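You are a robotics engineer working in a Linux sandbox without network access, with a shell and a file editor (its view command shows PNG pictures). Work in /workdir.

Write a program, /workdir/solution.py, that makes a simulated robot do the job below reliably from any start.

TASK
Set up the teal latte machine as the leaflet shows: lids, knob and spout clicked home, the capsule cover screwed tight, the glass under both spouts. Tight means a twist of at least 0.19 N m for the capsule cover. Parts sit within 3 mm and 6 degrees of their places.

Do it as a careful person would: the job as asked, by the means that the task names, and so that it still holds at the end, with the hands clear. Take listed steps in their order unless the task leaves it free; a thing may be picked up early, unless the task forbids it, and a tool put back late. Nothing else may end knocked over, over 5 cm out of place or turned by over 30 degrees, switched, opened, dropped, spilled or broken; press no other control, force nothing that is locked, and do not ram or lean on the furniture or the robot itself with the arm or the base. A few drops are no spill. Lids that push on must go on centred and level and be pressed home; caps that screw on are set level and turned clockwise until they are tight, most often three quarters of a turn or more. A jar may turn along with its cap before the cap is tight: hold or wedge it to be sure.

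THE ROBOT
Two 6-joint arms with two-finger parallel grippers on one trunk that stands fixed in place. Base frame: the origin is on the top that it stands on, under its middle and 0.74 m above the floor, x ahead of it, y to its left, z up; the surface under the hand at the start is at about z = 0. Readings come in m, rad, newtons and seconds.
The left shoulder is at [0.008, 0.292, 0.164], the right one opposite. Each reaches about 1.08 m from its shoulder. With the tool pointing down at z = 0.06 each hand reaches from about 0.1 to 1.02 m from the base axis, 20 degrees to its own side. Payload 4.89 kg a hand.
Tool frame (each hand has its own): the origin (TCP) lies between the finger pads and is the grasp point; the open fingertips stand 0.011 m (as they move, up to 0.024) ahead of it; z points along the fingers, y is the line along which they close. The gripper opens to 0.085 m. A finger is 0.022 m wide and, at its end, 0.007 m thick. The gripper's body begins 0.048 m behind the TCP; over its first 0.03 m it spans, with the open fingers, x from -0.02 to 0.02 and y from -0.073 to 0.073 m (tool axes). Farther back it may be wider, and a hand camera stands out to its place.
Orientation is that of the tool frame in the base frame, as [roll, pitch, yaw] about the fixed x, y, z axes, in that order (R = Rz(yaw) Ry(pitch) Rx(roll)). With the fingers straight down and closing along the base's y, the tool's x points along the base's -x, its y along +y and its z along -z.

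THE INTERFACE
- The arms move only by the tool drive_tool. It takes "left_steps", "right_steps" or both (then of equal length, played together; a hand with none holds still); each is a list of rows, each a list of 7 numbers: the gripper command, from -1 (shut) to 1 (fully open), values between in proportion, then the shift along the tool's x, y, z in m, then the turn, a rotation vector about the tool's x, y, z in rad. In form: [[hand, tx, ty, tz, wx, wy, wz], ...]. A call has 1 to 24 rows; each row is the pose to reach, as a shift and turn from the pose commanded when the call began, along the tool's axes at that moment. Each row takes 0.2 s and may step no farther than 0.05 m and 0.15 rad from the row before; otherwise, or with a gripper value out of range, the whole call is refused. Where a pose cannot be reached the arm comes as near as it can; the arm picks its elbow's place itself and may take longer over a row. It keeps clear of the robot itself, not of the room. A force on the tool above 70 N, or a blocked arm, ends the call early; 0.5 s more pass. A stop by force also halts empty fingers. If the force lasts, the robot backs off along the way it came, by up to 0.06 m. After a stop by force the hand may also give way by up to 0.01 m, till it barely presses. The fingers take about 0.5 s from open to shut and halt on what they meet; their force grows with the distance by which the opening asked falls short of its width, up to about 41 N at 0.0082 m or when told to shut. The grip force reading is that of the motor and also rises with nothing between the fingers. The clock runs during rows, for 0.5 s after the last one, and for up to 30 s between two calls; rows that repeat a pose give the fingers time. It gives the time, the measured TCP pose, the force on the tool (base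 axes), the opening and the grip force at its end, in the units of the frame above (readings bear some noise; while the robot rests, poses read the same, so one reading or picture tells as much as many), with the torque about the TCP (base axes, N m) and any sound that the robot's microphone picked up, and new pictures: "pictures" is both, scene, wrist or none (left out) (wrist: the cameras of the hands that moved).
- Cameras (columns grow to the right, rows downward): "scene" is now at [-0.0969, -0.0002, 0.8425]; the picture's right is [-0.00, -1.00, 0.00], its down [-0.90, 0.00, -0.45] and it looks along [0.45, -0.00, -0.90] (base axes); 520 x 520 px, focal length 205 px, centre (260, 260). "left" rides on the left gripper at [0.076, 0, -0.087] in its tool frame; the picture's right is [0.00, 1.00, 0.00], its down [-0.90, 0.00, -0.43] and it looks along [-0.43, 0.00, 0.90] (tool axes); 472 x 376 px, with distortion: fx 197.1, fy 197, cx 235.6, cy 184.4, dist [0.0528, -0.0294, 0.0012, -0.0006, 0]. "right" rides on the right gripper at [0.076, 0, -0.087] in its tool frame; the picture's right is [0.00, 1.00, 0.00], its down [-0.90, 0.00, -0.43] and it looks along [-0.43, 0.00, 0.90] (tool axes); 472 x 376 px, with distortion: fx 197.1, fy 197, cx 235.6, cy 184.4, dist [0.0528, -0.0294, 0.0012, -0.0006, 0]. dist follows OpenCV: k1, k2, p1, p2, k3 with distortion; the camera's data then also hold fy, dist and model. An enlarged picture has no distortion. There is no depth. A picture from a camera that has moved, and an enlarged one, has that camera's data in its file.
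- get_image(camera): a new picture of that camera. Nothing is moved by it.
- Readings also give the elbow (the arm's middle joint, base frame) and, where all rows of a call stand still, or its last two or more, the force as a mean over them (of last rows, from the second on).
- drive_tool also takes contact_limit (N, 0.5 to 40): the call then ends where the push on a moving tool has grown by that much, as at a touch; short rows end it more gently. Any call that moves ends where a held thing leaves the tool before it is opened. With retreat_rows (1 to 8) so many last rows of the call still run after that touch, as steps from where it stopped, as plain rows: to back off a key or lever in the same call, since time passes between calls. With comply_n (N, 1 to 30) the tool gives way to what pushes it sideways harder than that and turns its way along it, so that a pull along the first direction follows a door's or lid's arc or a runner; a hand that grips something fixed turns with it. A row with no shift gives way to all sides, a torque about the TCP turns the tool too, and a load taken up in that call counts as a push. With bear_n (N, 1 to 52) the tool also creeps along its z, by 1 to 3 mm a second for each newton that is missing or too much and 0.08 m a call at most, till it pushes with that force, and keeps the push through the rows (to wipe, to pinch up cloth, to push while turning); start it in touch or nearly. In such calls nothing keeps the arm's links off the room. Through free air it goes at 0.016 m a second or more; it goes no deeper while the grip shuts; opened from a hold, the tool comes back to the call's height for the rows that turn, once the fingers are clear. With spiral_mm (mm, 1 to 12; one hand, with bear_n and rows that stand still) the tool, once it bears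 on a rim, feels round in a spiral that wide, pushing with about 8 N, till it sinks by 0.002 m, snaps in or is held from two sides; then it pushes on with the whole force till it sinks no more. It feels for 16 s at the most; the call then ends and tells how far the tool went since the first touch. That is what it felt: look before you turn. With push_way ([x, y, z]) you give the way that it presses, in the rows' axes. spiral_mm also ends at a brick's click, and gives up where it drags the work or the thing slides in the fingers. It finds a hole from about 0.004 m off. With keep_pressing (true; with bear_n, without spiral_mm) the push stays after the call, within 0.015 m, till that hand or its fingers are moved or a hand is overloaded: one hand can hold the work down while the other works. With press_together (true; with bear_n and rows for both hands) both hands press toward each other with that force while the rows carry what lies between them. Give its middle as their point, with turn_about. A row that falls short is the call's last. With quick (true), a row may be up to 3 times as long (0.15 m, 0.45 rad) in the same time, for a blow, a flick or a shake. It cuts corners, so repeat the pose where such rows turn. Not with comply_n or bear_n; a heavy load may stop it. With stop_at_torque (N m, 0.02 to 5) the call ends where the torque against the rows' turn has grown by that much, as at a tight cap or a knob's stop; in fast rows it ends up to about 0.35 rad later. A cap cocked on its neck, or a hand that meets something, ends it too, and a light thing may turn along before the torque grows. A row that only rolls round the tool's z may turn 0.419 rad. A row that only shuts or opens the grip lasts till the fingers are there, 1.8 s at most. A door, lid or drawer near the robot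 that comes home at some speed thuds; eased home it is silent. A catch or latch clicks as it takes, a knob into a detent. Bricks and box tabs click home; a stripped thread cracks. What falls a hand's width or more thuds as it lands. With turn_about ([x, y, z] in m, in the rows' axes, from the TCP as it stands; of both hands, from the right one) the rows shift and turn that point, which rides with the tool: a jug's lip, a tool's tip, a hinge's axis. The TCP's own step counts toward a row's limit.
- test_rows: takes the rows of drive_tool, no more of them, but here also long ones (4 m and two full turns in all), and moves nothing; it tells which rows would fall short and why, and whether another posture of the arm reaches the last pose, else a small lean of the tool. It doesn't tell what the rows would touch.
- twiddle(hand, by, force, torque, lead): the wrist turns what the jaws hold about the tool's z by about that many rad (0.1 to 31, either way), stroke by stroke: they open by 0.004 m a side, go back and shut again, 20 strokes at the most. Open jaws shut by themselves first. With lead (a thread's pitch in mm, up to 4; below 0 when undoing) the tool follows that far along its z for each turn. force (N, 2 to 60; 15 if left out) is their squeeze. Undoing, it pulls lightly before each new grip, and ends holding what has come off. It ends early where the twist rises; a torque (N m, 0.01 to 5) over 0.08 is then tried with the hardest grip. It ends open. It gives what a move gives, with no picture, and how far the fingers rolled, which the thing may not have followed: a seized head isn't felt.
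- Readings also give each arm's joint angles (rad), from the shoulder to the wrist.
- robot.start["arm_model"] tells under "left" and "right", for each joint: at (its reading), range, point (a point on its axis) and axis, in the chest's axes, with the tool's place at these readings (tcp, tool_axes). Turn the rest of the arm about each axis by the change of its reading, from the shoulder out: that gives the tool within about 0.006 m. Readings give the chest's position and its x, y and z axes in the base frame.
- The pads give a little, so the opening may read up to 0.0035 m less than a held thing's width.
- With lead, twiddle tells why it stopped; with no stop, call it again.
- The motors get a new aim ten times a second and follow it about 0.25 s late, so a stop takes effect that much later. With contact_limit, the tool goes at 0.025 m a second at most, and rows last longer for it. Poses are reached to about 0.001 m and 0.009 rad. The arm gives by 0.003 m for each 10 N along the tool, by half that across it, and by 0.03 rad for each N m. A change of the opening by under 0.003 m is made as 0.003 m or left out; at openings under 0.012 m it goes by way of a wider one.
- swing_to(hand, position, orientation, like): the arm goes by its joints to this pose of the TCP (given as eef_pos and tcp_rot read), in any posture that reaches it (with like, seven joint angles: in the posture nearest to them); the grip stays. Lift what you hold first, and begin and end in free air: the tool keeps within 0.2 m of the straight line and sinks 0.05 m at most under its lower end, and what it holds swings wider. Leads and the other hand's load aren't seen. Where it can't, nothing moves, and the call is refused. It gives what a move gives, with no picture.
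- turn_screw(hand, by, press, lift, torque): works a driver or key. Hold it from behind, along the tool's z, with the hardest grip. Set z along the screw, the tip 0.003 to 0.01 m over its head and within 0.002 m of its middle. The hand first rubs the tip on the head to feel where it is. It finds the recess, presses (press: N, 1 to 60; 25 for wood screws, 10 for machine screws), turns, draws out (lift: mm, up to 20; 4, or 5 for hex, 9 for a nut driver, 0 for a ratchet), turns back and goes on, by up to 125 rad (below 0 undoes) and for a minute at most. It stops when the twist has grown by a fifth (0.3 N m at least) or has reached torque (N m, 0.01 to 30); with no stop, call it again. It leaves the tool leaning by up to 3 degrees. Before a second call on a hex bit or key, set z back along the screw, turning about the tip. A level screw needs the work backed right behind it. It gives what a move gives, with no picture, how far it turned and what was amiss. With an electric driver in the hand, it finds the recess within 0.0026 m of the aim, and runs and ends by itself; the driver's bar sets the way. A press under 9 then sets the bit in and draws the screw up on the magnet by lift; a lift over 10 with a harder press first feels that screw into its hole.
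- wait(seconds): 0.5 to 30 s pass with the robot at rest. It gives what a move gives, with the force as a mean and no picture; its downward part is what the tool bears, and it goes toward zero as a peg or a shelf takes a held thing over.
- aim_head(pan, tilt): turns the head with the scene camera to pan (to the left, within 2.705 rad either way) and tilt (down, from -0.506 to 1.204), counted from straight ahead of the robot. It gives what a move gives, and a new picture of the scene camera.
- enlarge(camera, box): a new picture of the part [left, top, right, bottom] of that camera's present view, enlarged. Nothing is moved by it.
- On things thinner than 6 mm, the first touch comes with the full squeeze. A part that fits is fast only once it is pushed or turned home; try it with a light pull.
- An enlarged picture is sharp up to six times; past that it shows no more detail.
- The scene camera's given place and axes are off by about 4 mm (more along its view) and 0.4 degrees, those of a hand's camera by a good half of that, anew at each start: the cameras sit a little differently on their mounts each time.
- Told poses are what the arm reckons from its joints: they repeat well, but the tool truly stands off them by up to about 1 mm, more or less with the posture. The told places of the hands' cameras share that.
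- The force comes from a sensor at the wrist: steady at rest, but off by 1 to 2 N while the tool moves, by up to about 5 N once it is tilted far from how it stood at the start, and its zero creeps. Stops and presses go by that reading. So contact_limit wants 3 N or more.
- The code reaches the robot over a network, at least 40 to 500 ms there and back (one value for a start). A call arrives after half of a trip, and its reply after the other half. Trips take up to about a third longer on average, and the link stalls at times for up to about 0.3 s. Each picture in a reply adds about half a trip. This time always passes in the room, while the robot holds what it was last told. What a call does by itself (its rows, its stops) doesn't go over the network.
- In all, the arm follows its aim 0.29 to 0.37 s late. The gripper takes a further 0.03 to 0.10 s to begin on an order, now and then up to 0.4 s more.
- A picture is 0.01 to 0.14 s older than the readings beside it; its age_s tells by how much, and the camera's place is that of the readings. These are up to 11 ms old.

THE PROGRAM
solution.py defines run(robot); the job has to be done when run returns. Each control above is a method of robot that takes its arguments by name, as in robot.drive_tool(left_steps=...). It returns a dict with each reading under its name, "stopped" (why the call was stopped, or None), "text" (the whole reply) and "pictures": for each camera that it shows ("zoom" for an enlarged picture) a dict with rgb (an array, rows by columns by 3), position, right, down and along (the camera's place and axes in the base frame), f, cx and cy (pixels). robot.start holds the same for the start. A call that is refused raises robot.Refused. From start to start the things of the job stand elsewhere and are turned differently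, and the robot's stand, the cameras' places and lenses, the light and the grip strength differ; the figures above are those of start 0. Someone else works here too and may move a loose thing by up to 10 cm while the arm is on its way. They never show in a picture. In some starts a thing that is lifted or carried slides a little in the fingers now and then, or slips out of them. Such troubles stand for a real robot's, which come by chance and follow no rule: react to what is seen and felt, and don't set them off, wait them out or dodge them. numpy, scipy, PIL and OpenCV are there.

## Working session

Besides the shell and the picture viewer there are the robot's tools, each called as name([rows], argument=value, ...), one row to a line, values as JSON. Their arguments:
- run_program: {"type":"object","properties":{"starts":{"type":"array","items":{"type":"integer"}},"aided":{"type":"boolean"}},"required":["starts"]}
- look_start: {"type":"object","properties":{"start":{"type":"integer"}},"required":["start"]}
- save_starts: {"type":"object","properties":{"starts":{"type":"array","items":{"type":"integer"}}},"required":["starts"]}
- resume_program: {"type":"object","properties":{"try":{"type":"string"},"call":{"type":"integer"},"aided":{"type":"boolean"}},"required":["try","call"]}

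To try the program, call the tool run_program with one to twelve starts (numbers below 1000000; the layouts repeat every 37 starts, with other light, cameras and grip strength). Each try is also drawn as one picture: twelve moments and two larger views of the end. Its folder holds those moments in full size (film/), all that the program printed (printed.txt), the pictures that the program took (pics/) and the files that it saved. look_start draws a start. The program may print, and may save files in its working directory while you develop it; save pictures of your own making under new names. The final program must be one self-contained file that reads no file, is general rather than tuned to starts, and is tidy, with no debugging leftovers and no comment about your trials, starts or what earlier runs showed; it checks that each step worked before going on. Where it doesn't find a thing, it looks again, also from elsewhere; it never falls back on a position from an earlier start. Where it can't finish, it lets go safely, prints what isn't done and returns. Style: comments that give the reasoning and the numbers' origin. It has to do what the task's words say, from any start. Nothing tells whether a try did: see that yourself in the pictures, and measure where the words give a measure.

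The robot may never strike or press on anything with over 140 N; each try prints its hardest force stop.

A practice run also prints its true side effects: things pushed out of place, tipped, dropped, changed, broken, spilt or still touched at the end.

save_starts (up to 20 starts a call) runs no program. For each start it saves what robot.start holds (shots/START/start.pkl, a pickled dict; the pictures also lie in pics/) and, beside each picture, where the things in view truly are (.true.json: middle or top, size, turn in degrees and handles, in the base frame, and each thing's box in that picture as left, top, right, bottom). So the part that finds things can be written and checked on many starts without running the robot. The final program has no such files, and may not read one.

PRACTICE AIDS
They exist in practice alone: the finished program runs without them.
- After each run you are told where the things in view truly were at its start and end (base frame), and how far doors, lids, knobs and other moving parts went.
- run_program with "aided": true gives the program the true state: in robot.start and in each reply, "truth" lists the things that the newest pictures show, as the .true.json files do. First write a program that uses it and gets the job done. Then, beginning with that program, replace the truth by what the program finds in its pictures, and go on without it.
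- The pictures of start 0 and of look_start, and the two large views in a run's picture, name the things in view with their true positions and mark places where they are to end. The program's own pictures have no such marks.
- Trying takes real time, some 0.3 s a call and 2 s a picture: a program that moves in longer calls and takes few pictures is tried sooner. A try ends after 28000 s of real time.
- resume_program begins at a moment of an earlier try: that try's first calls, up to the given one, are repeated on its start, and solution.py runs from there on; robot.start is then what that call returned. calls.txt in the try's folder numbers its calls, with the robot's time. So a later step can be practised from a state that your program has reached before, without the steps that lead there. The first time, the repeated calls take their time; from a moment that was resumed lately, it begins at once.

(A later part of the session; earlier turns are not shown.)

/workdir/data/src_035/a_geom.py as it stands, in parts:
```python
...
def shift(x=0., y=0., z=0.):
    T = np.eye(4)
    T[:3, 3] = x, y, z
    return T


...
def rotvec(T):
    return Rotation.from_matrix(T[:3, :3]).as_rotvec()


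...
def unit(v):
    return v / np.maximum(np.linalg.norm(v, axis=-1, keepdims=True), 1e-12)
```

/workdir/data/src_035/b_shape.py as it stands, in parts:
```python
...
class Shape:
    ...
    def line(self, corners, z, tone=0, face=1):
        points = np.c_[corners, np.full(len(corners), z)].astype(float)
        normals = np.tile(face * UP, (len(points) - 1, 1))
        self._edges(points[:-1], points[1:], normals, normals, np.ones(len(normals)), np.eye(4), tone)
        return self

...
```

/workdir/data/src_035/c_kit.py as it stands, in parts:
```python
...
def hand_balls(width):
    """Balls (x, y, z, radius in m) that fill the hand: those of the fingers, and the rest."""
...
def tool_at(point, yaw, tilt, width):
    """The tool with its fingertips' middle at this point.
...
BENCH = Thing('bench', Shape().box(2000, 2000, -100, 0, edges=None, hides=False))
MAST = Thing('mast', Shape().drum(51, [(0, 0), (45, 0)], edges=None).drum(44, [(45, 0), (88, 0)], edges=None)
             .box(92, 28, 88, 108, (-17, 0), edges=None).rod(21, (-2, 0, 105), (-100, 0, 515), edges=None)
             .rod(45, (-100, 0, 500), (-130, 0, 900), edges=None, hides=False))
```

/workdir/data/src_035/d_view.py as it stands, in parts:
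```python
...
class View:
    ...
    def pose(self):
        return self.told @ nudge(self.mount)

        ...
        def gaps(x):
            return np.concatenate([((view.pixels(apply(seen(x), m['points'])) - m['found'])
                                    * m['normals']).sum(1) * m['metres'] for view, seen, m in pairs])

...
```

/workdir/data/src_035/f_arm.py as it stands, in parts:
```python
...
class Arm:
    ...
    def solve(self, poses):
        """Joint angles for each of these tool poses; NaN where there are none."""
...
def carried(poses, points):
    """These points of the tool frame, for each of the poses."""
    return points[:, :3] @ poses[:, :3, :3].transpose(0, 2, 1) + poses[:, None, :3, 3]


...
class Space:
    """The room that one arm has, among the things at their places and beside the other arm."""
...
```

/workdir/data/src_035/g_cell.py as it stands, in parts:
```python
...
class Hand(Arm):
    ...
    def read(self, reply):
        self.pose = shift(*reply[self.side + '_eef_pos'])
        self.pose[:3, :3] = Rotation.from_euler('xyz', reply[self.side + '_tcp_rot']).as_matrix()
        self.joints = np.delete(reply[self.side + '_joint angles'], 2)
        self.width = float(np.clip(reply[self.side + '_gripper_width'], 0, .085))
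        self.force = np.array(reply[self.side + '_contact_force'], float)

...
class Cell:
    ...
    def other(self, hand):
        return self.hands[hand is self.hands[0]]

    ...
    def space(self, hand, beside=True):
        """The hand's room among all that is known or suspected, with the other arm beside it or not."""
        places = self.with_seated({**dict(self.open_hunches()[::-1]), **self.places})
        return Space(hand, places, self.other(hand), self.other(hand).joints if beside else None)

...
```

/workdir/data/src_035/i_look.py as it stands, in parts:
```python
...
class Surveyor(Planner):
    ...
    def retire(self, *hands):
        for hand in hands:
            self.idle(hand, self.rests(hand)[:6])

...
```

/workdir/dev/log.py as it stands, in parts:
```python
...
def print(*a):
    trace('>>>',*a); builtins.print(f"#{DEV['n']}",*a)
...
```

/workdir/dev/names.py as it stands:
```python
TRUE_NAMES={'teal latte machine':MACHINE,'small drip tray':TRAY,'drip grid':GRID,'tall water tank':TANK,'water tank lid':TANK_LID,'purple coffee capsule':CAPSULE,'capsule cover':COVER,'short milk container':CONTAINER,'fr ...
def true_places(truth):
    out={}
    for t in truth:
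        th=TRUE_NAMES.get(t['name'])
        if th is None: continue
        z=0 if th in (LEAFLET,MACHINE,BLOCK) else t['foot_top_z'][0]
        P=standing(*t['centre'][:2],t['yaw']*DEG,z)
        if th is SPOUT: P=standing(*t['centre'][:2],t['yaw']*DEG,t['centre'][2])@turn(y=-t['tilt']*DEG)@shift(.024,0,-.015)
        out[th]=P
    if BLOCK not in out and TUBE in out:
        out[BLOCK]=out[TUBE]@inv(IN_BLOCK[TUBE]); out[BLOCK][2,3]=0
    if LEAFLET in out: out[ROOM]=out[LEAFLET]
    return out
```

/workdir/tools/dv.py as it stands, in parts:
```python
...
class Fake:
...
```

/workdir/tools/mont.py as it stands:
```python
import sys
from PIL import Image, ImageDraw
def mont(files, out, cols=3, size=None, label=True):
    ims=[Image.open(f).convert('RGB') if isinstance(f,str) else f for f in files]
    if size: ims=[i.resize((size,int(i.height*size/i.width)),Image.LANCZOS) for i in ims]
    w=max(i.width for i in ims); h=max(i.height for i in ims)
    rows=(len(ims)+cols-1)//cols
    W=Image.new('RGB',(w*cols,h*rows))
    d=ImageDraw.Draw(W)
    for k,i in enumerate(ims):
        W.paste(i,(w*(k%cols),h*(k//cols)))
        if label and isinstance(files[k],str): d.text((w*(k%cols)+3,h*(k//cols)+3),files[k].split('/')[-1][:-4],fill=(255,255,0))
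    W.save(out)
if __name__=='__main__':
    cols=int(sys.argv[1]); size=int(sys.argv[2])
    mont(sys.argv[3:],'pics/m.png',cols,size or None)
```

```bash
cd /workdir && ls runs/037_start24 runs/037_start24/pics && cat > /tmp/a.py <<'EOF'
exec(open('/workdir/tools/dv.py').read())
st=pickle.load(open('/workdir/runs/037_start24/state.pkl','rb'))
j=Job(Fake(24)) if os.path.exists('/workdir/shots/24') else Job(Fake(0))
for h in j.hands: h.read(st)
h=j.hands[1]
print(h.base, h.joints)
poses,links=h.links(h.joints)
np.set_printoptions(precision=3)
print(poses[0]); print(np.c_[np.arange(30),links[0],h.RADII])
print('gap',j.space(h).gaps(h.joints,h.width))
f,b=hand_balls(.022)
print(np.c_[carried(poses,b)[0],b[:,3]])
print(MAST.shape.blocks)
EOF
python3 /tmp/a.py; grep -n "MAST" src/*.py | head; grep -n "def hand_balls" -A32 src/*.py
```

```text
runs/037_start24:
calls.txt
film
film.png
pics
printed.txt
solution.py
state.pkl

runs/037_start24/pics:
444_scene.json
444_scene.png
445_right.json
445_right.png
[ 0.06 -0.42  0.16] [ 0.33 -0.24  2.53  1.56  1.89  2.06]
[[-0.102  0.862 -0.497  0.152]
 [ 0.848 -0.185 -0.496 -0.327]
 [-0.519 -0.473 -0.712  0.081]
 [ 0.     0.     0.     1.   ]]
[[ 0.     0.06  -0.42   0.034  0.078]
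 [ 1.     0.06  -0.42   0.104  0.078]
 [ 2.     0.06  -0.42   0.174  0.078]
 [ 3.     0.038 -0.354  0.164  0.066]
 [ 4.     0.016 -0.289  0.164  0.066]
 [ 5.     0.01  -0.27   0.164  0.066]
 [ 6.     0.002 -0.294  0.223  0.058]
 [ 7.    -0.011 -0.298  0.282  0.058]
 [ 8.    -0.025 -0.303  0.341  0.058]
 [ 9.    -0.039 -0.308  0.4    0.058]
 [10.    -0.052 -0.312  0.459  0.058]
 [11.    -0.066 -0.317  0.518  0.058]
 [12.    -0.086 -0.302  0.577  0.066]
 [13.    -0.07  -0.348  0.577  0.066]
 [14.    -0.055 -0.395  0.577  0.066]
 [15.    -0.039 -0.443  0.577  0.066]
 [16.     0.002 -0.432  0.54   0.048]
 [17.     0.042 -0.419  0.503  0.048]
 [18.     0.082 -0.405  0.466  0.048]
 [19.     0.122 -0.392  0.43   0.048]
 [20.     0.162 -0.378  0.393  0.048]
 [21.     0.202 -0.365  0.356  0.048]
 [22.     0.242 -0.351  0.319  0.05 ]
 [23.     0.231 -0.316  0.319  0.05 ]
 [24.     0.218 -0.278  0.319  0.05 ]
 [25.     0.188 -0.236  0.333  0.05 ]
 [26.     0.23  -0.221  0.293  0.05 ]
 [27.     0.283 -0.197  0.267  0.05 ]
 [28.     0.263 -0.217  0.239  0.05 ]
 [29.     0.248 -0.232  0.217  0.05 ]]
gap [0.018]
[[ 0.192 -0.316  0.114  0.008]
 [ 0.179 -0.331  0.091  0.008]
 [ 0.19  -0.295  0.102  0.008]
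 [ 0.177 -0.311  0.079  0.008]
 [ 0.189 -0.327  0.087  0.008]
 [ 0.198 -0.326  0.086  0.008]
 [ 0.187 -0.315  0.08   0.008]
 [ 0.197 -0.315  0.079  0.008]
 [ 0.219 -0.318  0.096  0.008]
 [ 0.239 -0.309  0.107  0.008]
 [ 0.217 -0.306  0.089  0.008]
 [ 0.237 -0.297  0.099  0.008]
 [ 0.233 -0.302  0.119  0.008]
 [ 0.228 -0.295  0.132  0.008]
 [ 0.232 -0.29   0.112  0.008]
 [ 0.227 -0.283  0.125  0.008]
 [ 0.192 -0.297  0.122  0.017]
 [ 0.216 -0.29   0.129  0.019]
 [ 0.164 -0.31   0.13   0.008]
 [ 0.147 -0.324  0.109  0.008]
 [ 0.162 -0.289  0.117  0.008]
 [ 0.144 -0.304  0.097  0.008]
 [ 0.14  -0.316  0.114  0.008]
 [ 0.135 -0.313  0.121  0.008]
 [ 0.139 -0.304  0.106  0.008]
 [ 0.133 -0.301  0.114  0.008]
 [ 0.136 -0.3    0.142  0.008]
 [ 0.138 -0.287  0.162  0.008]
 [ 0.135 -0.288  0.134  0.008]
 [ 0.136 -0.275  0.155  0.008]
 [ 0.153 -0.284  0.164  0.008]
 [ 0.168 -0.282  0.165  0.008]
 [ 0.151 -0.272  0.156  0.008]
 [ 0.166 -0.27   0.158  0.008]
 [ 0.177 -0.294  0.13   0.017]
 [ 0.173 -0.281  0.152  0.019]
 [ 0.21  -0.27   0.163  0.04 ]
 [ 0.222 -0.257  0.18   0.04 ]
 [ 0.237 -0.243  0.202  0.04 ]
 [ 0.252 -0.228  0.223  0.04 ]
 [ 0.204 -0.315  0.17   0.018]
 [ 0.212 -0.307  0.182  0.018]
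 [ 0.193 -0.208  0.109  0.021]
 [ 0.201 -0.228  0.13   0.012]]
[(array([[1.   , 0.   , 0.   , 0.   ],
       [0.   , 1.   , 0.   , 0.   ],
       [0.   , 0.   , 1.   , 0.022],
       [0.   , 0.   , 0.   , 1.   ]]), array([0.051, 0.051, 0.022, 0.051])), (array([[1.   , 0.   , 0.   , 0.   ],
       [0.   , 1.   , 0.   , 0.   ],
       [0.   , 0.   , 1.   , 0.067],
       [0.   , 0.   , 0.   , 1.   ]]), array([0.044, 0.044, 0.022, 0.044])), (array([[ 1.   ,  0.   ,  0.   , -0.017],
       [ 0.   ,  1.   ,  0.   ,  0.   ],
       [ 0.   ,  0.   ,  1.   ,  0.098],
       [ 0.   ,  0.   ,  0.   ,  1.   ]]), array([0.092, 0.028, 0.01 , 0.   ])), (array([[ 0.973,  0.   , -0.232, -0.051],
       [ 0.   ,  1.   ,  0.   ,  0.   ],
       [ 0.232,  0.   ,  0.973,  0.31 ],
       [ 0.   ,  0.   ,  0.   ,  1.   ]]), array([0.021, 0.021, 0.211, 0.021])), (array([[ 0.997,  0.   , -0.075, -0.115],
       [ 0.   ,  1.   ,  0.   ,  0.   ],
       [ 0.075,  0.   ,  0.997,  0.7  ],
       [ 0.   ,  0.   ,  0.   ,  1.   ]]), array([0.045, 0.045, 0.201, 0.045]))]
src/c_kit.py:291:MAST = Thing('mast', Shape().drum(51, [(0, 0), (45, 0)], edges=None).drum(44, [(45, 0), (88, 0)], edges=None)
src/e_find.py:311:                    for other, there in [(thing, pose), *without(others, MACHINE, MAST).items()]]
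src/g_cell.py:70:        self.places = {BENCH: np.eye(4), MAST: np.eye(4)}
src/i_look.py:173:        for thing, pose in without(self.places, BENCH, MAST, LEAFLET, ROOM).items():
src/c_kit.py:34:def hand_balls(width):
src/c_kit.py-35-    """Balls (x, y, z, radius in m) that fill the hand: those of the fingers, and the rest."""
src/c_kit.py-36-    half, tip, joints = finger_joints(width)
src/c_kit.py-37-    fingers = [(x, half + 3.5, tip - z, 3.5) for x in (-7.5, 0, 7.5) for z in (3.5, 11, 21, 33)]
src/c_kit.py-38-    fingers += [(x, half + 8, tip - z, 5) for x in (-3, 3) for z in (11, 21, 33)]
src/c_kit.py-39-    body = [(x, *(a + (b - a) * share), 8) for (a, b), depth in zip(zip(joints, joints[1:]), (12, 7, 7, 7))
src/c_kit.py-40-            for x in (-depth, depth) for share in (.5, 1)]
src/c_kit.py-41-    body += [(0, 9, -64, 17), (0, 25, -84, 19)]
src/c_kit.py-42-    fingers, body = (np.vstack([side, np.multiply(side, (1, -1, 1, 1))]) for side in (fingers, body))
src/c_kit.py-43-    body = np.vstack([body, [(0, 0, -z, 40) for z in (115, 140, 170, 200)],
src/c_kit.py-44-                      [(-42, 0, -95, 18), (-42, 0, -112, 18), (82, 0, -99, 21), (54, 0, -108, 12)]])
src/c_kit.py-45-    return fingers * MM, body * MM
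src/c_kit.py-46-
src/c_kit.py-47-
src/c_kit.py-48-@dataclass(eq=False)
src/c_kit.py-49-class Grip:
src/c_kit.py-50-    """The tool's pose in a part's frame, the part's width there, the tilt in degrees, and how little it is liked."""
src/c_kit.py-51-    tool: np.ndarray
src/c_kit.py-52-    width: float
src/c_kit.py-53-    tilt: float
src/c_kit.py-54-    cost: float
src/c_kit.py-55-
src/c_kit.py-56-
src/c_kit.py-57-def tool_at(point, yaw, tilt, width):
src/c_kit.py-58-    """The tool with its fingertips' middle at this point.
src/c_kit.py-59-
src/c_kit.py-60-    With yaw and tilt 0 the fingers point down and close along y, with the camera towards -x;
src/c_kit.py-61-    a tilt leans the hand towards its camera's side.
src/c_kit.py-62-    """
src/c_kit.py-63-    return shift(*point) @ turn(z=yaw) @ turn(y=math.pi - tilt) @ shift(z=-fingertip(width))
src/c_kit.py-64-
src/c_kit.py-65-
src/c_kit.py-66-def grips(width, low, yaws=(0,), tilts=(0, 15, -15, 30, -30, 45, -45), ahead=(0,), best_tilt=0, cost=0):
```

View /workdir/runs/037_start24/film.png

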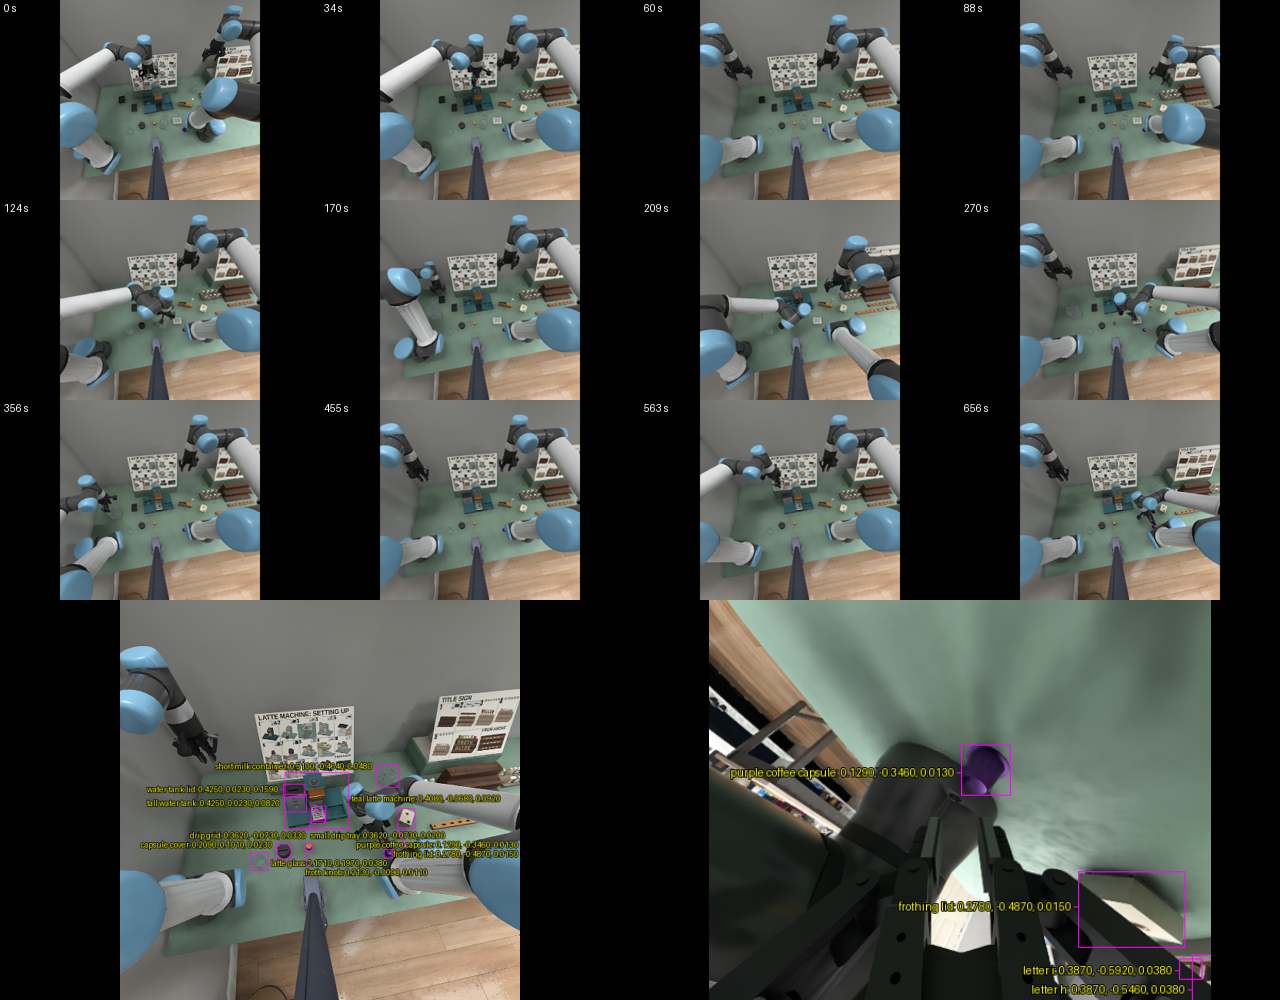

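```bash
cd /workdir && sed -n 66,175p src/c_kit.py; ls dev; cat dev/log.py | head -80
```

```text
def grips(width, low, yaws=(0,), tilts=(0, 15, -15, 30, -30, 45, -45), ahead=(0,), best_tilt=0, cost=0):
    """Ways to hold a part where it is this wide, with no fingertip lower than 'low' (mm).

    Yaws and tilts are in degrees; 'ahead' moves the fingertips along the pads' width.
    """
    out = []
    for yaw, tilt, step in itertools.product(yaws, tilts, ahead):
        # The lower corner of a tilted pad, which is 22 mm wide, sets the height.
        point = apply(turn(z=yaw * DEG), [step * MM, 0, (low + 11 * abs(math.sin(tilt * DEG))) * MM])
        out.append(Grip(tool_at(point, yaw * DEG, tilt * DEG, width * MM), width * MM, abs(tilt),
                        cost + abs(tilt - best_tilt) / 15))
    return out


def slanted(width, height, yaws=(0,), tilts=(45, 60, 90, 120, 135, 180), up=0):
    """Ways to hold a fallen part, with the fingertips at this height of its axis (mm), tilted to either side.

    Going from one slant to the opposite one, the hand turns the part by a quarter. 'up' moves the pads
    along their width, away from the bench. Pads that stand square reach 4 mm past the axis.
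    """
    return [Grip(tool_at((0, 0, height * MM), yaw * DEG, tilt * DEG, width * MM)
                 @ shift(up * MM * np.sign(tilt), 0, 4 * MM * (tilt % 90 == 0)),
                 width * MM, abs(tilt), abs(abs(tilt) % 90 - 45) / 30)
            for yaw in yaws for tilt in {*tilts, *np.negative(tilts)} - {-180}]


def endwise(width, middle, past, tilts=(0,)):
    """Ways to hold a fallen part with the fingers closing along its axis, at this point (x, z) and so far past it.

    They serve to take it away from what it has rolled against.
    """
    frame = shift(middle[0] * MM, 0, middle[1] * MM)
    return [Grip(frame @ turn(x=side * 90 * DEG) @ grip.tool, grip.width, 90, grip.cost)
            for side in (1, -1) for grip in grips(width, -past, (0, 180), tilts, cost=2)]


def by_the_nozzle():
    """Ways to hold the spout that lies on its side: by its nozzle, whose axis is 4 mm over the bench.

    The pads' corners reach 3.5 mm past that axis. They close level, though the spout slopes by 4 degrees.
    Unless the camera is on the side of the spout's top, a finger hides its head.
    """
    nozzle = shift(-.053, 0, .004) @ turn(y=28.3 * DEG)
    return [Grip(nozzle @ grip.tool, grip.width, 90, grip.cost + 4 * (grip.tool[2, 0] < 0)) for tilt in (36, 45, 52, 58)
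            for grip in slanted(8, 0, (86, 94, 266, 274), (tilt,), up=11 - 3.5 / math.cos(tilt * DEG))]


# ----------------------------------------------------- the machine's parts
# All sizes (mm) were measured in the hand cameras' pictures. A thing's frame stands under
# its middle; the machine's x runs to its right and its y to its back.

class Thing:
    """period: the turn after which it looks the same (0: round). colours: what it looks like.

    rests: how it stands on the bench, with a span of headings. falls: the same for how it may lie after a fall.
    """

    def __init__(self, name, shape, period=2 * math.pi, colours=()):
        self.name, self.shape, self.period, self.colours = name, shape, period, colours
        self.height = shape.samples[:, 2].max(initial=0)
        self.radius = np.hypot(*shape.samples[:, :2].T).max(initial=0)
        self.rests, self.falls = [(np.eye(4), (0, period))], []


class Part(Thing):
    """A thing that has a seat on a host.

    depth: how far (mm) it sinks between first entering the seat and being home. catch: the last
    stretch of that, which takes a push or a thread.
    """

    def __init__(self, name, shape, period, colours, grips, host, seat, depth, catch=0, round_=False):
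        super().__init__(name, shape, period, colours)
        self.grips, self.host = grips, host
        self.seat, self.depth, self.catch = shift(*np.multiply(seat, MM)), depth * MM, catch * MM
        # The turns that make no difference to a grip or to the seat.
        self.turns = [turn(z=a) for a in np.arange(0, 6.28, 15 * DEG if round_ or not period else period)]
        self.fallen_grips = []

    def may_fall(self, attitudes, fallen_grips):
        """Note how it may come to lie, as (roll, pitch, spin about its axis) in degrees, and how it is held then."""
        self.fallen_grips = fallen_grips
        for roll, pitch, spin in np.multiply(attitudes, DEG):
            pose = turn(roll, pitch) @ turn(z=spin)
            points = apply(pose, self.shape.samples[:, :3])
            middle = (points.min(0) + points.max(0)) / 2
            rest = shift(-middle[0], -middle[1], -points[:, 2].min()) @ pose
            self.falls.append((rest, (0, self.period if lean_of(pose) > 179 * DEG else 2 * math.pi)))


def machine_shape():
    shape = Shape()
    for half, middle in ((58.5, -84.5), (55.5, 87.5)):
        shape.box(half, 85, 3, 28, (middle, 0), hides=False)
    shape.box(29, 47, 3, 28, (3, 38), edges=None, hides=False).line([(-26, -9), (32, -9)], 28)
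    shape.box(143, 85, 0, 4, edges=None)
    shape.mark(38.7, 28.2, 0, 28, (95, -45)).mark(43.7, 28.2, 0, 28, (-91, 20)).ring(8, 13, (-91, 20), 1)
    shape.body(41.5, 41.5, 5, [(28, 0), (172, 0), (174, .8), (175, 2.5)], (3, 38), edges='outline')
    shape.body(34, 21, 3, [(138, 0), (172, 0), (173.5, .6), (174.5, 2)], (3, -23.5), edges='outline')
    shape.drum(7, [(127, 3), (138, 0)], (3, -35), edges=None)
    shape.drum(22.5, [(175, 0), (183, 0)], (3, 25.2), edges=None, hides=False)
    shape.ring(22.5, 183, (3, 25.2), 1).ring(20.5, 183, (3, 25.2), -1)
    for i, j in itertools.product(range(-2, 3), repeat=2):
        shape.mark(1.3, 1.3, 0, 175, (3 + 4.7 * i, 25.2 + 4.7 * j), -1)
    return shape


def grid_shape():
    shape = Shape()
    for slot in range(6):
aided.py
c1.py
cases.py
cases1.py
cases2.py
e1.py
e2.py
e3.py
e4.py
heap.py
jolt.py
log.py
m1.py
m2.py
m3.py
m4.py
m5.py
m6.py
mast2.py
mastlook.py
mkatt.py
names.py
only_survey.py
s1.py
s2.py
s3.py
sabo.py
slips.py
t1.py
t10.py
t11.py
t12.py
t13.py
t14.py
t15.py
t16.py
t17.py
t18.py
t19.py
t2.py
t20.py
t21.py
t22.py
t23.py
t24.py
t25.py
t26.py
t27.py
t28.py
t29.py
t3.py
t30.py
t31.py
t32.py
t33.py
t34.py
t35.py
t36.py
t4.py
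t40.py
t41.py
t5.py
t50.py
t51.py
t52.py
t53.py
t54.py
t55.py
t56.py
t57.py
t58.py
t59.py
t6.py
t60.py
t61.py
t7.py
t70.py
t71.py
t72.py
t73.py
t74.py
t75.py
t76.py
t77.py
t78.py
t79.py
t8.py
t80.py
t81.py
t82.py
t83.py
t84.py
t85.py
t86.py
t87.py
t88.py
t89.py
t9.py
t90.py
t91.py
t92.py
t93.py
t94.py
t95.py
two.py
u1.py
u10.py
u11.py
u2.py
u3.py
u4.py
u5.py
u6.py
u7.py
u8.py
u9.py
v1.py
v2.py
v3.py
v4.py
v5.py
v6.py
v7.py
v8.py
v9.py
w1.py
w2.py
w3.py
w4.py
w5.py
w6.py
w7.py
w8.py
w9.py
xlib.py

import pickle, traceback, os, builtins, time as _time
from PIL import Image as _Image
np.set_printoptions(precision=2,suppress=True,linewidth=200)
DEV={'truth':{},'n':0,'log':[],'job':None,'fits':[],'t':0,'notes':[]}
os.makedirs('fits',exist_ok=True)
_TR=open('trace.txt','w')
def trace(*a): builtins.print(*a,file=_TR,flush=True)
def print(*a):
    trace('>>>',*a); builtins.print(f"#{DEV['n']}",*a)
SHAPES={id(t.shape):t for t in TRUE_NAMES.values()}
class _Robot:
    def __init__(s,robot): s.robot=robot; s.start=robot.start; s.Refused=robot.Refused
    def __getattr__(s,control):
        def f(**a):
            DEV['n']+=1; r=getattr(s.robot,control)(**a); DEV['last']=r; return r
        return f
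_call=Cell.call
def _logged(self,control,**a):
    DEV['job']=self; DEV['last']=None
    try: return _call(self,control,**a)
    finally:
        if DEV['last']: _note(self,control,a,DEV['last'])
def _note(self,control,a,r):
    DEV['t']=r.get('time',DEV['t'])
    for t in r.get('truth') or []:
        o=DEV['truth'].get(t['name']); DEV['truth'][t['name']]=t
        th=TRUE_NAMES.get(t['name'])
        if o and th in self.places and th not in self.seated and DEV.get('stage')!='slide_tray' and norm(np.subtract(o['centre'],t['centre']))>.004 and norm(np.subtract(t['centre'][:2],self.places[th][:2,3]))>(.03 if th is SPOUT else .006): print(f"TRUTH MOVED {t['name']} {o['centre']} -> {t['centre']} tilt {t.get('tilt')}")
    if DEV.get('stage') in ('press','let_go','press_with_fingertips') and TUBE in self.seated and KNOB in self.seated and SPOUT not in self.seated:
        tp=true_places(DEV['truth'].values())
        if SPOUT in tp and FROTHING_LID in tp: trace(f"    #{DEV['n']} spoutyaw {DEV['stage']} {wrap(yaw_of(tp[SPOUT])-yaw_of(tp[FROTHING_LID]))/DEG:.0f}", 'fresh' if any(TRUE_NAMES.get(t['name']) is SPOUT for t in r.get('truth') or []) else 'stale')
    extra=[l for l in r['text'].split('\n') if l and not l.startswith(('left_','right_','time','chest','head pan','left:','right:','zoom','scene','left joints allow','right joints allow'))]
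    h=[x for x in self.hands if x.side+'_steps' in a or a.get('hand')==x.side]
    if h and (r['stopped'] or extra or control!='drive_tool' or DEV.get('all')):
        h=h[0]; txt=' | '.join(extra).replace('the force on the tool changed by as much as was asked; the commanded pose now lies on the row\'s line, as far along as the tool got','TOUCH')
        trace(f"    #{DEV['n']} t={r['time']:.0f} {control} {h.side} p={h.pose[:3,3]*1e3} F={h.force} M={np.array(r[h.side+'_moment'])} w={h.width*1e3:.1f} ff={r[h.side+'_finger_force']}", txt[:330])
    for k,p in r['pictures'].items():
        DEV['log'].append(dict(p,n=DEV['n'],kind=k,cam=a.get('camera'),truth=dict(DEV['truth']),seen=[t['name'] for t in r.get('truth') or []],stage=DEV.get('stage'),
            places={t.name:P.copy() for t,P in self.places.items()},seated=[t.name for t in self.seated],scene_mount=self.scene.mount.copy(),
            hunches=[(t.name,P.copy()) for t,P in self.hunches],dropped=[t.name for t in self.dropped],
            hands={x.side:dict(pose=x.pose.copy(),joints=x.joints.copy(),width=x.width,mount=x.camera.mount.copy(),on_carrier=x.camera.on_carrier,load=x.load and (x.load[0].name,x.load[1].copy())) for x in self.hands}))
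        DEV['log'][-1]['rgb']=cv2.imencode('.png',p['rgb'])[1]
Cell.call=_logged
def _vs(thing,T):
    tr=true_places(DEV['truth'].values()).get(thing)
    return '' if tr is None else f"vs truth {(T[:3,3]-tr[:3,3])*1e3} {wrap(yaw_of(T)-yaw_of(tr),thing.period or 1e-9)/DEG:.1f}"
def _save(v,shape,T,label):
    im=v.rgb.copy()
    for p in v.edges(shape,inv(v.pose)@T)[1]: cv2.circle(im,tuple(np.round(p*8).astype(int)),6,(255,0,0),-1,cv2.LINE_AA,3)
    cv2.putText(im,f"{DEV['n']} {label}",(3,14),0,.5,(255,255,0),1,cv2.LINE_AA)
    _Image.fromarray(im).save(f"fits/{DEV['n']:04d}_{label[:-5].replace(' ','_')}.jpg",quality=85)
_refit=refit
def refit(view,shape,pose,spread,*a,**k):
    new,met=_refit(view,shape,pose,spread,*a,**k)
    if not DEV.get('seeking') and DEV.get('stage') in ('measure_seat','calibrate'): DEV['fits'].append((view,shape,pose,new,met))
    return new,met
_seek=seek
def seek(view,shape,pose,*a,**k):
    DEV['seeking']=True
    try: new,met=_seek(view,shape,pose,*a,**k)
    finally: DEV['seeking']=False
    if DEV.get('stage') in ('measure','measure_load','check'): DEV['fits'].append((view,shape,pose,new,met))
    return new,met
_fit=fit
def fit(terms,spread,reaches,start=0.):
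    x,met=_fit(terms,spread,reaches,start)
    if spread is AS_A_WHOLE: trace(f"    #{DEV['n']} whole met {met:.2f} x {x/MM_DEG}")
    return x,met
_cands=candidates
def candidates(rests,views):
    t0=_time.process_time(); out=_cands(rests,views)
    trace(f"    #{DEV['n']} search {len(rests)} rests, {len(views)} views, {_time.process_time()-t0:.1f} s")
    for m,t,T in out[:16]:
        if m>.3: trace(f"        {m:.2f} {t.name} {T[:3,3]*1e3} lean {lean_of(T)/DEG:.0f} {_vs(t,T)}")
    return out
_ident=identify
def identify(view,things,hunch):
    m,t,T=out=_ident(view,things,hunch)
    trace(f"    #{DEV['n']} identify {hunch[0].name} -> {m:.2f} {t.name} {T[:3,3]*1e3} lean {lean_of(T)/DEG:.0f} {_vs(t,T)}")
```

```bash
cd /workdir && sed -n 200,300p src/c_kit.py | grep -n "CAPSULE" ; grep -n "CAPSULE" src/c_kit.py; cat > dev/z1.py <<'EOF'


import pickle
def run(robot):
    start = dict(robot.start)
    start.setdefault('pictures', {})
    for cam in ('scene', 'left', 'right'):
        start['pictures'][cam] = robot.get_image(camera=cam)['pictures'][cam]
    if 'arm_model' not in start:
        start['arm_model'] = {'left': {'point': [[.06, .42, 0]]}, 'right': {'point': [[.06, -.42, 0]]}}
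    class R:
        Refused = robot.Refused
        def __getattr__(s, k): return getattr(robot, k)
    r = R(); r.start = start
    job = Job(r)
    left, right = job.hands
    right.opening = .04
    job.line(right, shift(.08, .05, .12) @ right.pose)
    job.retire(right)
    print(right.joints, right.pose[:3, 3])
    out = []
    rng = np.random.default_rng(0)
    cases = [((.129, -.346), yaw, tilt) for yaw in range(0, 360, 30) for tilt in (0, 15, -15, 30, -30, 45, -45, 60, -60)]
    for _ in range(500):
        d, a = rng.uniform(.095, .22), rng.uniform(-20, 110) * DEG
        cases.append(((.06 + d * math.cos(a), -.42 + d * math.sin(a)), rng.uniform(0, 360), rng.choice((0, 15, -15, 30, -30, 45, -45))))
    for hand in (right,):
        space = Space(hand, {BENCH: np.eye(4), MAST: np.eye(4)}, job.other(hand), job.other(hand).joints)
        for xy, yaw, tilt in cases:
            tool = tool_at((*xy, .008 + .011 * abs(math.sin(tilt * DEG))), yaw * DEG, tilt * DEG, .028)
            q = hand.solve(tool)[0]
            gap = space.gaps(q, .04, landing=True)[0]
            if not np.isfinite(q).all() or gap < -.015:
                continue
            away = unit(np.r_[np.subtract(xy, (.06, -.42)), 0])
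            q1 = hand.solve(shift(*away * .15 + .12 * UP) @ tool)[0]
            if not np.isfinite(q1).all():
                continue
            poses = list(hand.links(np.linspace(hand.joints, q1, 7)[1:])[0]) + [shift(*away * .15) @ tool, tool]
            rows = [[.04 / .0425 - 1, *map(float, s[:3, 3]), *map(float, rotvec(s))] for s in [inv(hand.pose) @ p for p in poses]]
            try:
                text = robot.test_rows(**{hand.side + '_steps': rows})['text']
            except robot.Refused as e:
                text = 'REFUSED ' + str(e)
            out.append((hand.side, xy, yaw, tilt, q, gap, text))
    pickle.dump(out, open('probe.pkl', 'wb'))
    print(len(out)); print(out[0][-1]); print(out[1][-1])
EOF
python3 tools/build.py z1
```

```text
15:CAPSULE = Part('capsule',
46:PARTS = [TRAY, GRID, TANK, TANK_LID, CAPSULE, COVER, CONTAINER, FROTHING_LID, TUBE, KNOB, SPOUT, GLASS]
57:CAPSULE.may_fall([(0, 105.7, 0), (0, 180, 0)],
214:CAPSULE = Part('capsule',
245:PARTS = [TRAY, GRID, TANK, TANK_LID, CAPSULE, COVER, CONTAINER, FROTHING_LID, TUBE, KNOB, SPOUT, GLASS]
256:CAPSULE.may_fall([(0, 105.7, 0), (0, 180, 0)],
built 2658 lines
```

resume_program(try="036_start24", call=401, aided=true)

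```text
start 24: the program ran to its end; ended at 669 s after 107 calls; force stops 0; side effects: none; picture: runs/038_start24/film.png
truly, at the start (base frame, m): teal latte machine middle [0.408, -0.068, 0.092], turned -88.0 degrees; small drip tray middle [0.515, 0.286, 0.012], turned -86.0 degrees; drip grid middle [0.204, -0.214, 0.007], turned -7.0 degrees; tall water tank middle [0.19, -0.088, 0.07], turned 153.0 degrees; purple coffee capsule middle [0.116, -0.257, 0.013], turned 165.0 degrees; short milk container middle [0.51, -0.464, 0.048], turned 26.0 degrees; suction tube middle [0.335, -0.371, 0.069], turned -112.0 degrees; latte glass middle [0.171, 0.197, 0.038], turned 149.0 degrees; water tank lid middle [0.402, 0.164, 0.013], turned -180.0 degrees; capsule cover middle [0.209, 0.101, 0.023], turned 90.0 degrees; frothing lid middle [0.278, -0.487, 0.015], turned -38.0 degrees; froth knob middle [0.213, -0.009, 0.011], turned -172.0 degrees; milk spout middle [0.361, -0.304, 0.038], turned -112.0 degrees; leaflet middle [0.622, -0.07, 0.233], turned -91.0 degrees; letter d middle [0.443, -0.546, 0.038], turned -90.0 degrees; letter e middle [0.443, -0.592, 0.038], turned -90.0 degrees
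truly, at the end (base frame, m): teal latte machine middle [0.408, -0.068, 0.092], turned -88.0 degrees; small drip tray middle [0.362, -0.073, 0.02], turned 92.0 degrees; drip grid middle [0.362, -0.073, 0.033], turned 92.0 degrees; tall water tank middle [0.425, 0.023, 0.082], turned 92.0 degrees; short milk container middle [0.51, -0.464, 0.048], turned 26.0 degrees; suction tube middle [0.335, -0.371, 0.069], turned -112.0 degrees; latte glass middle [0.171, 0.197, 0.038], turned 149.0 degrees; water tank lid middle [0.425, 0.023, 0.159], turned 92.0 degrees; capsule cover middle [0.209, 0.101, 0.023], turned 90.0 degrees; frothing lid middle [0.278, -0.487, 0.015], turned -38.0 degrees; froth knob middle [0.213, -0.009, 0.011], turned -172.0 degrees; milk spout middle [0.361, -0.304, 0.038], turned -112.0 degrees; leaflet middle [0.622, -0.07, 0.233], turned -91.0 degrees; drying block middle [0.352, -0.328, 0.018], turned -112.0 degrees; letter d middle [0.443, -0.546, 0.038], turned -90.0 degrees; letter h middle [0.387, -0.546, 0.038], turned -90.0 degrees
[ 0.003 -0.25   1.7    1.45   1.573  0.   ] [ 0.4439 -0.2852  0.3809]
102
right hand would fall short: row 8 (row 8: the arm would meet the robot's body; short by 0.009 m and 0.0 rad; no clear posture reaches the last pose from here; it does with the tool turned by [-0.192, -0.367, 0.314] rad about the base axes)
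every row is in reach
```

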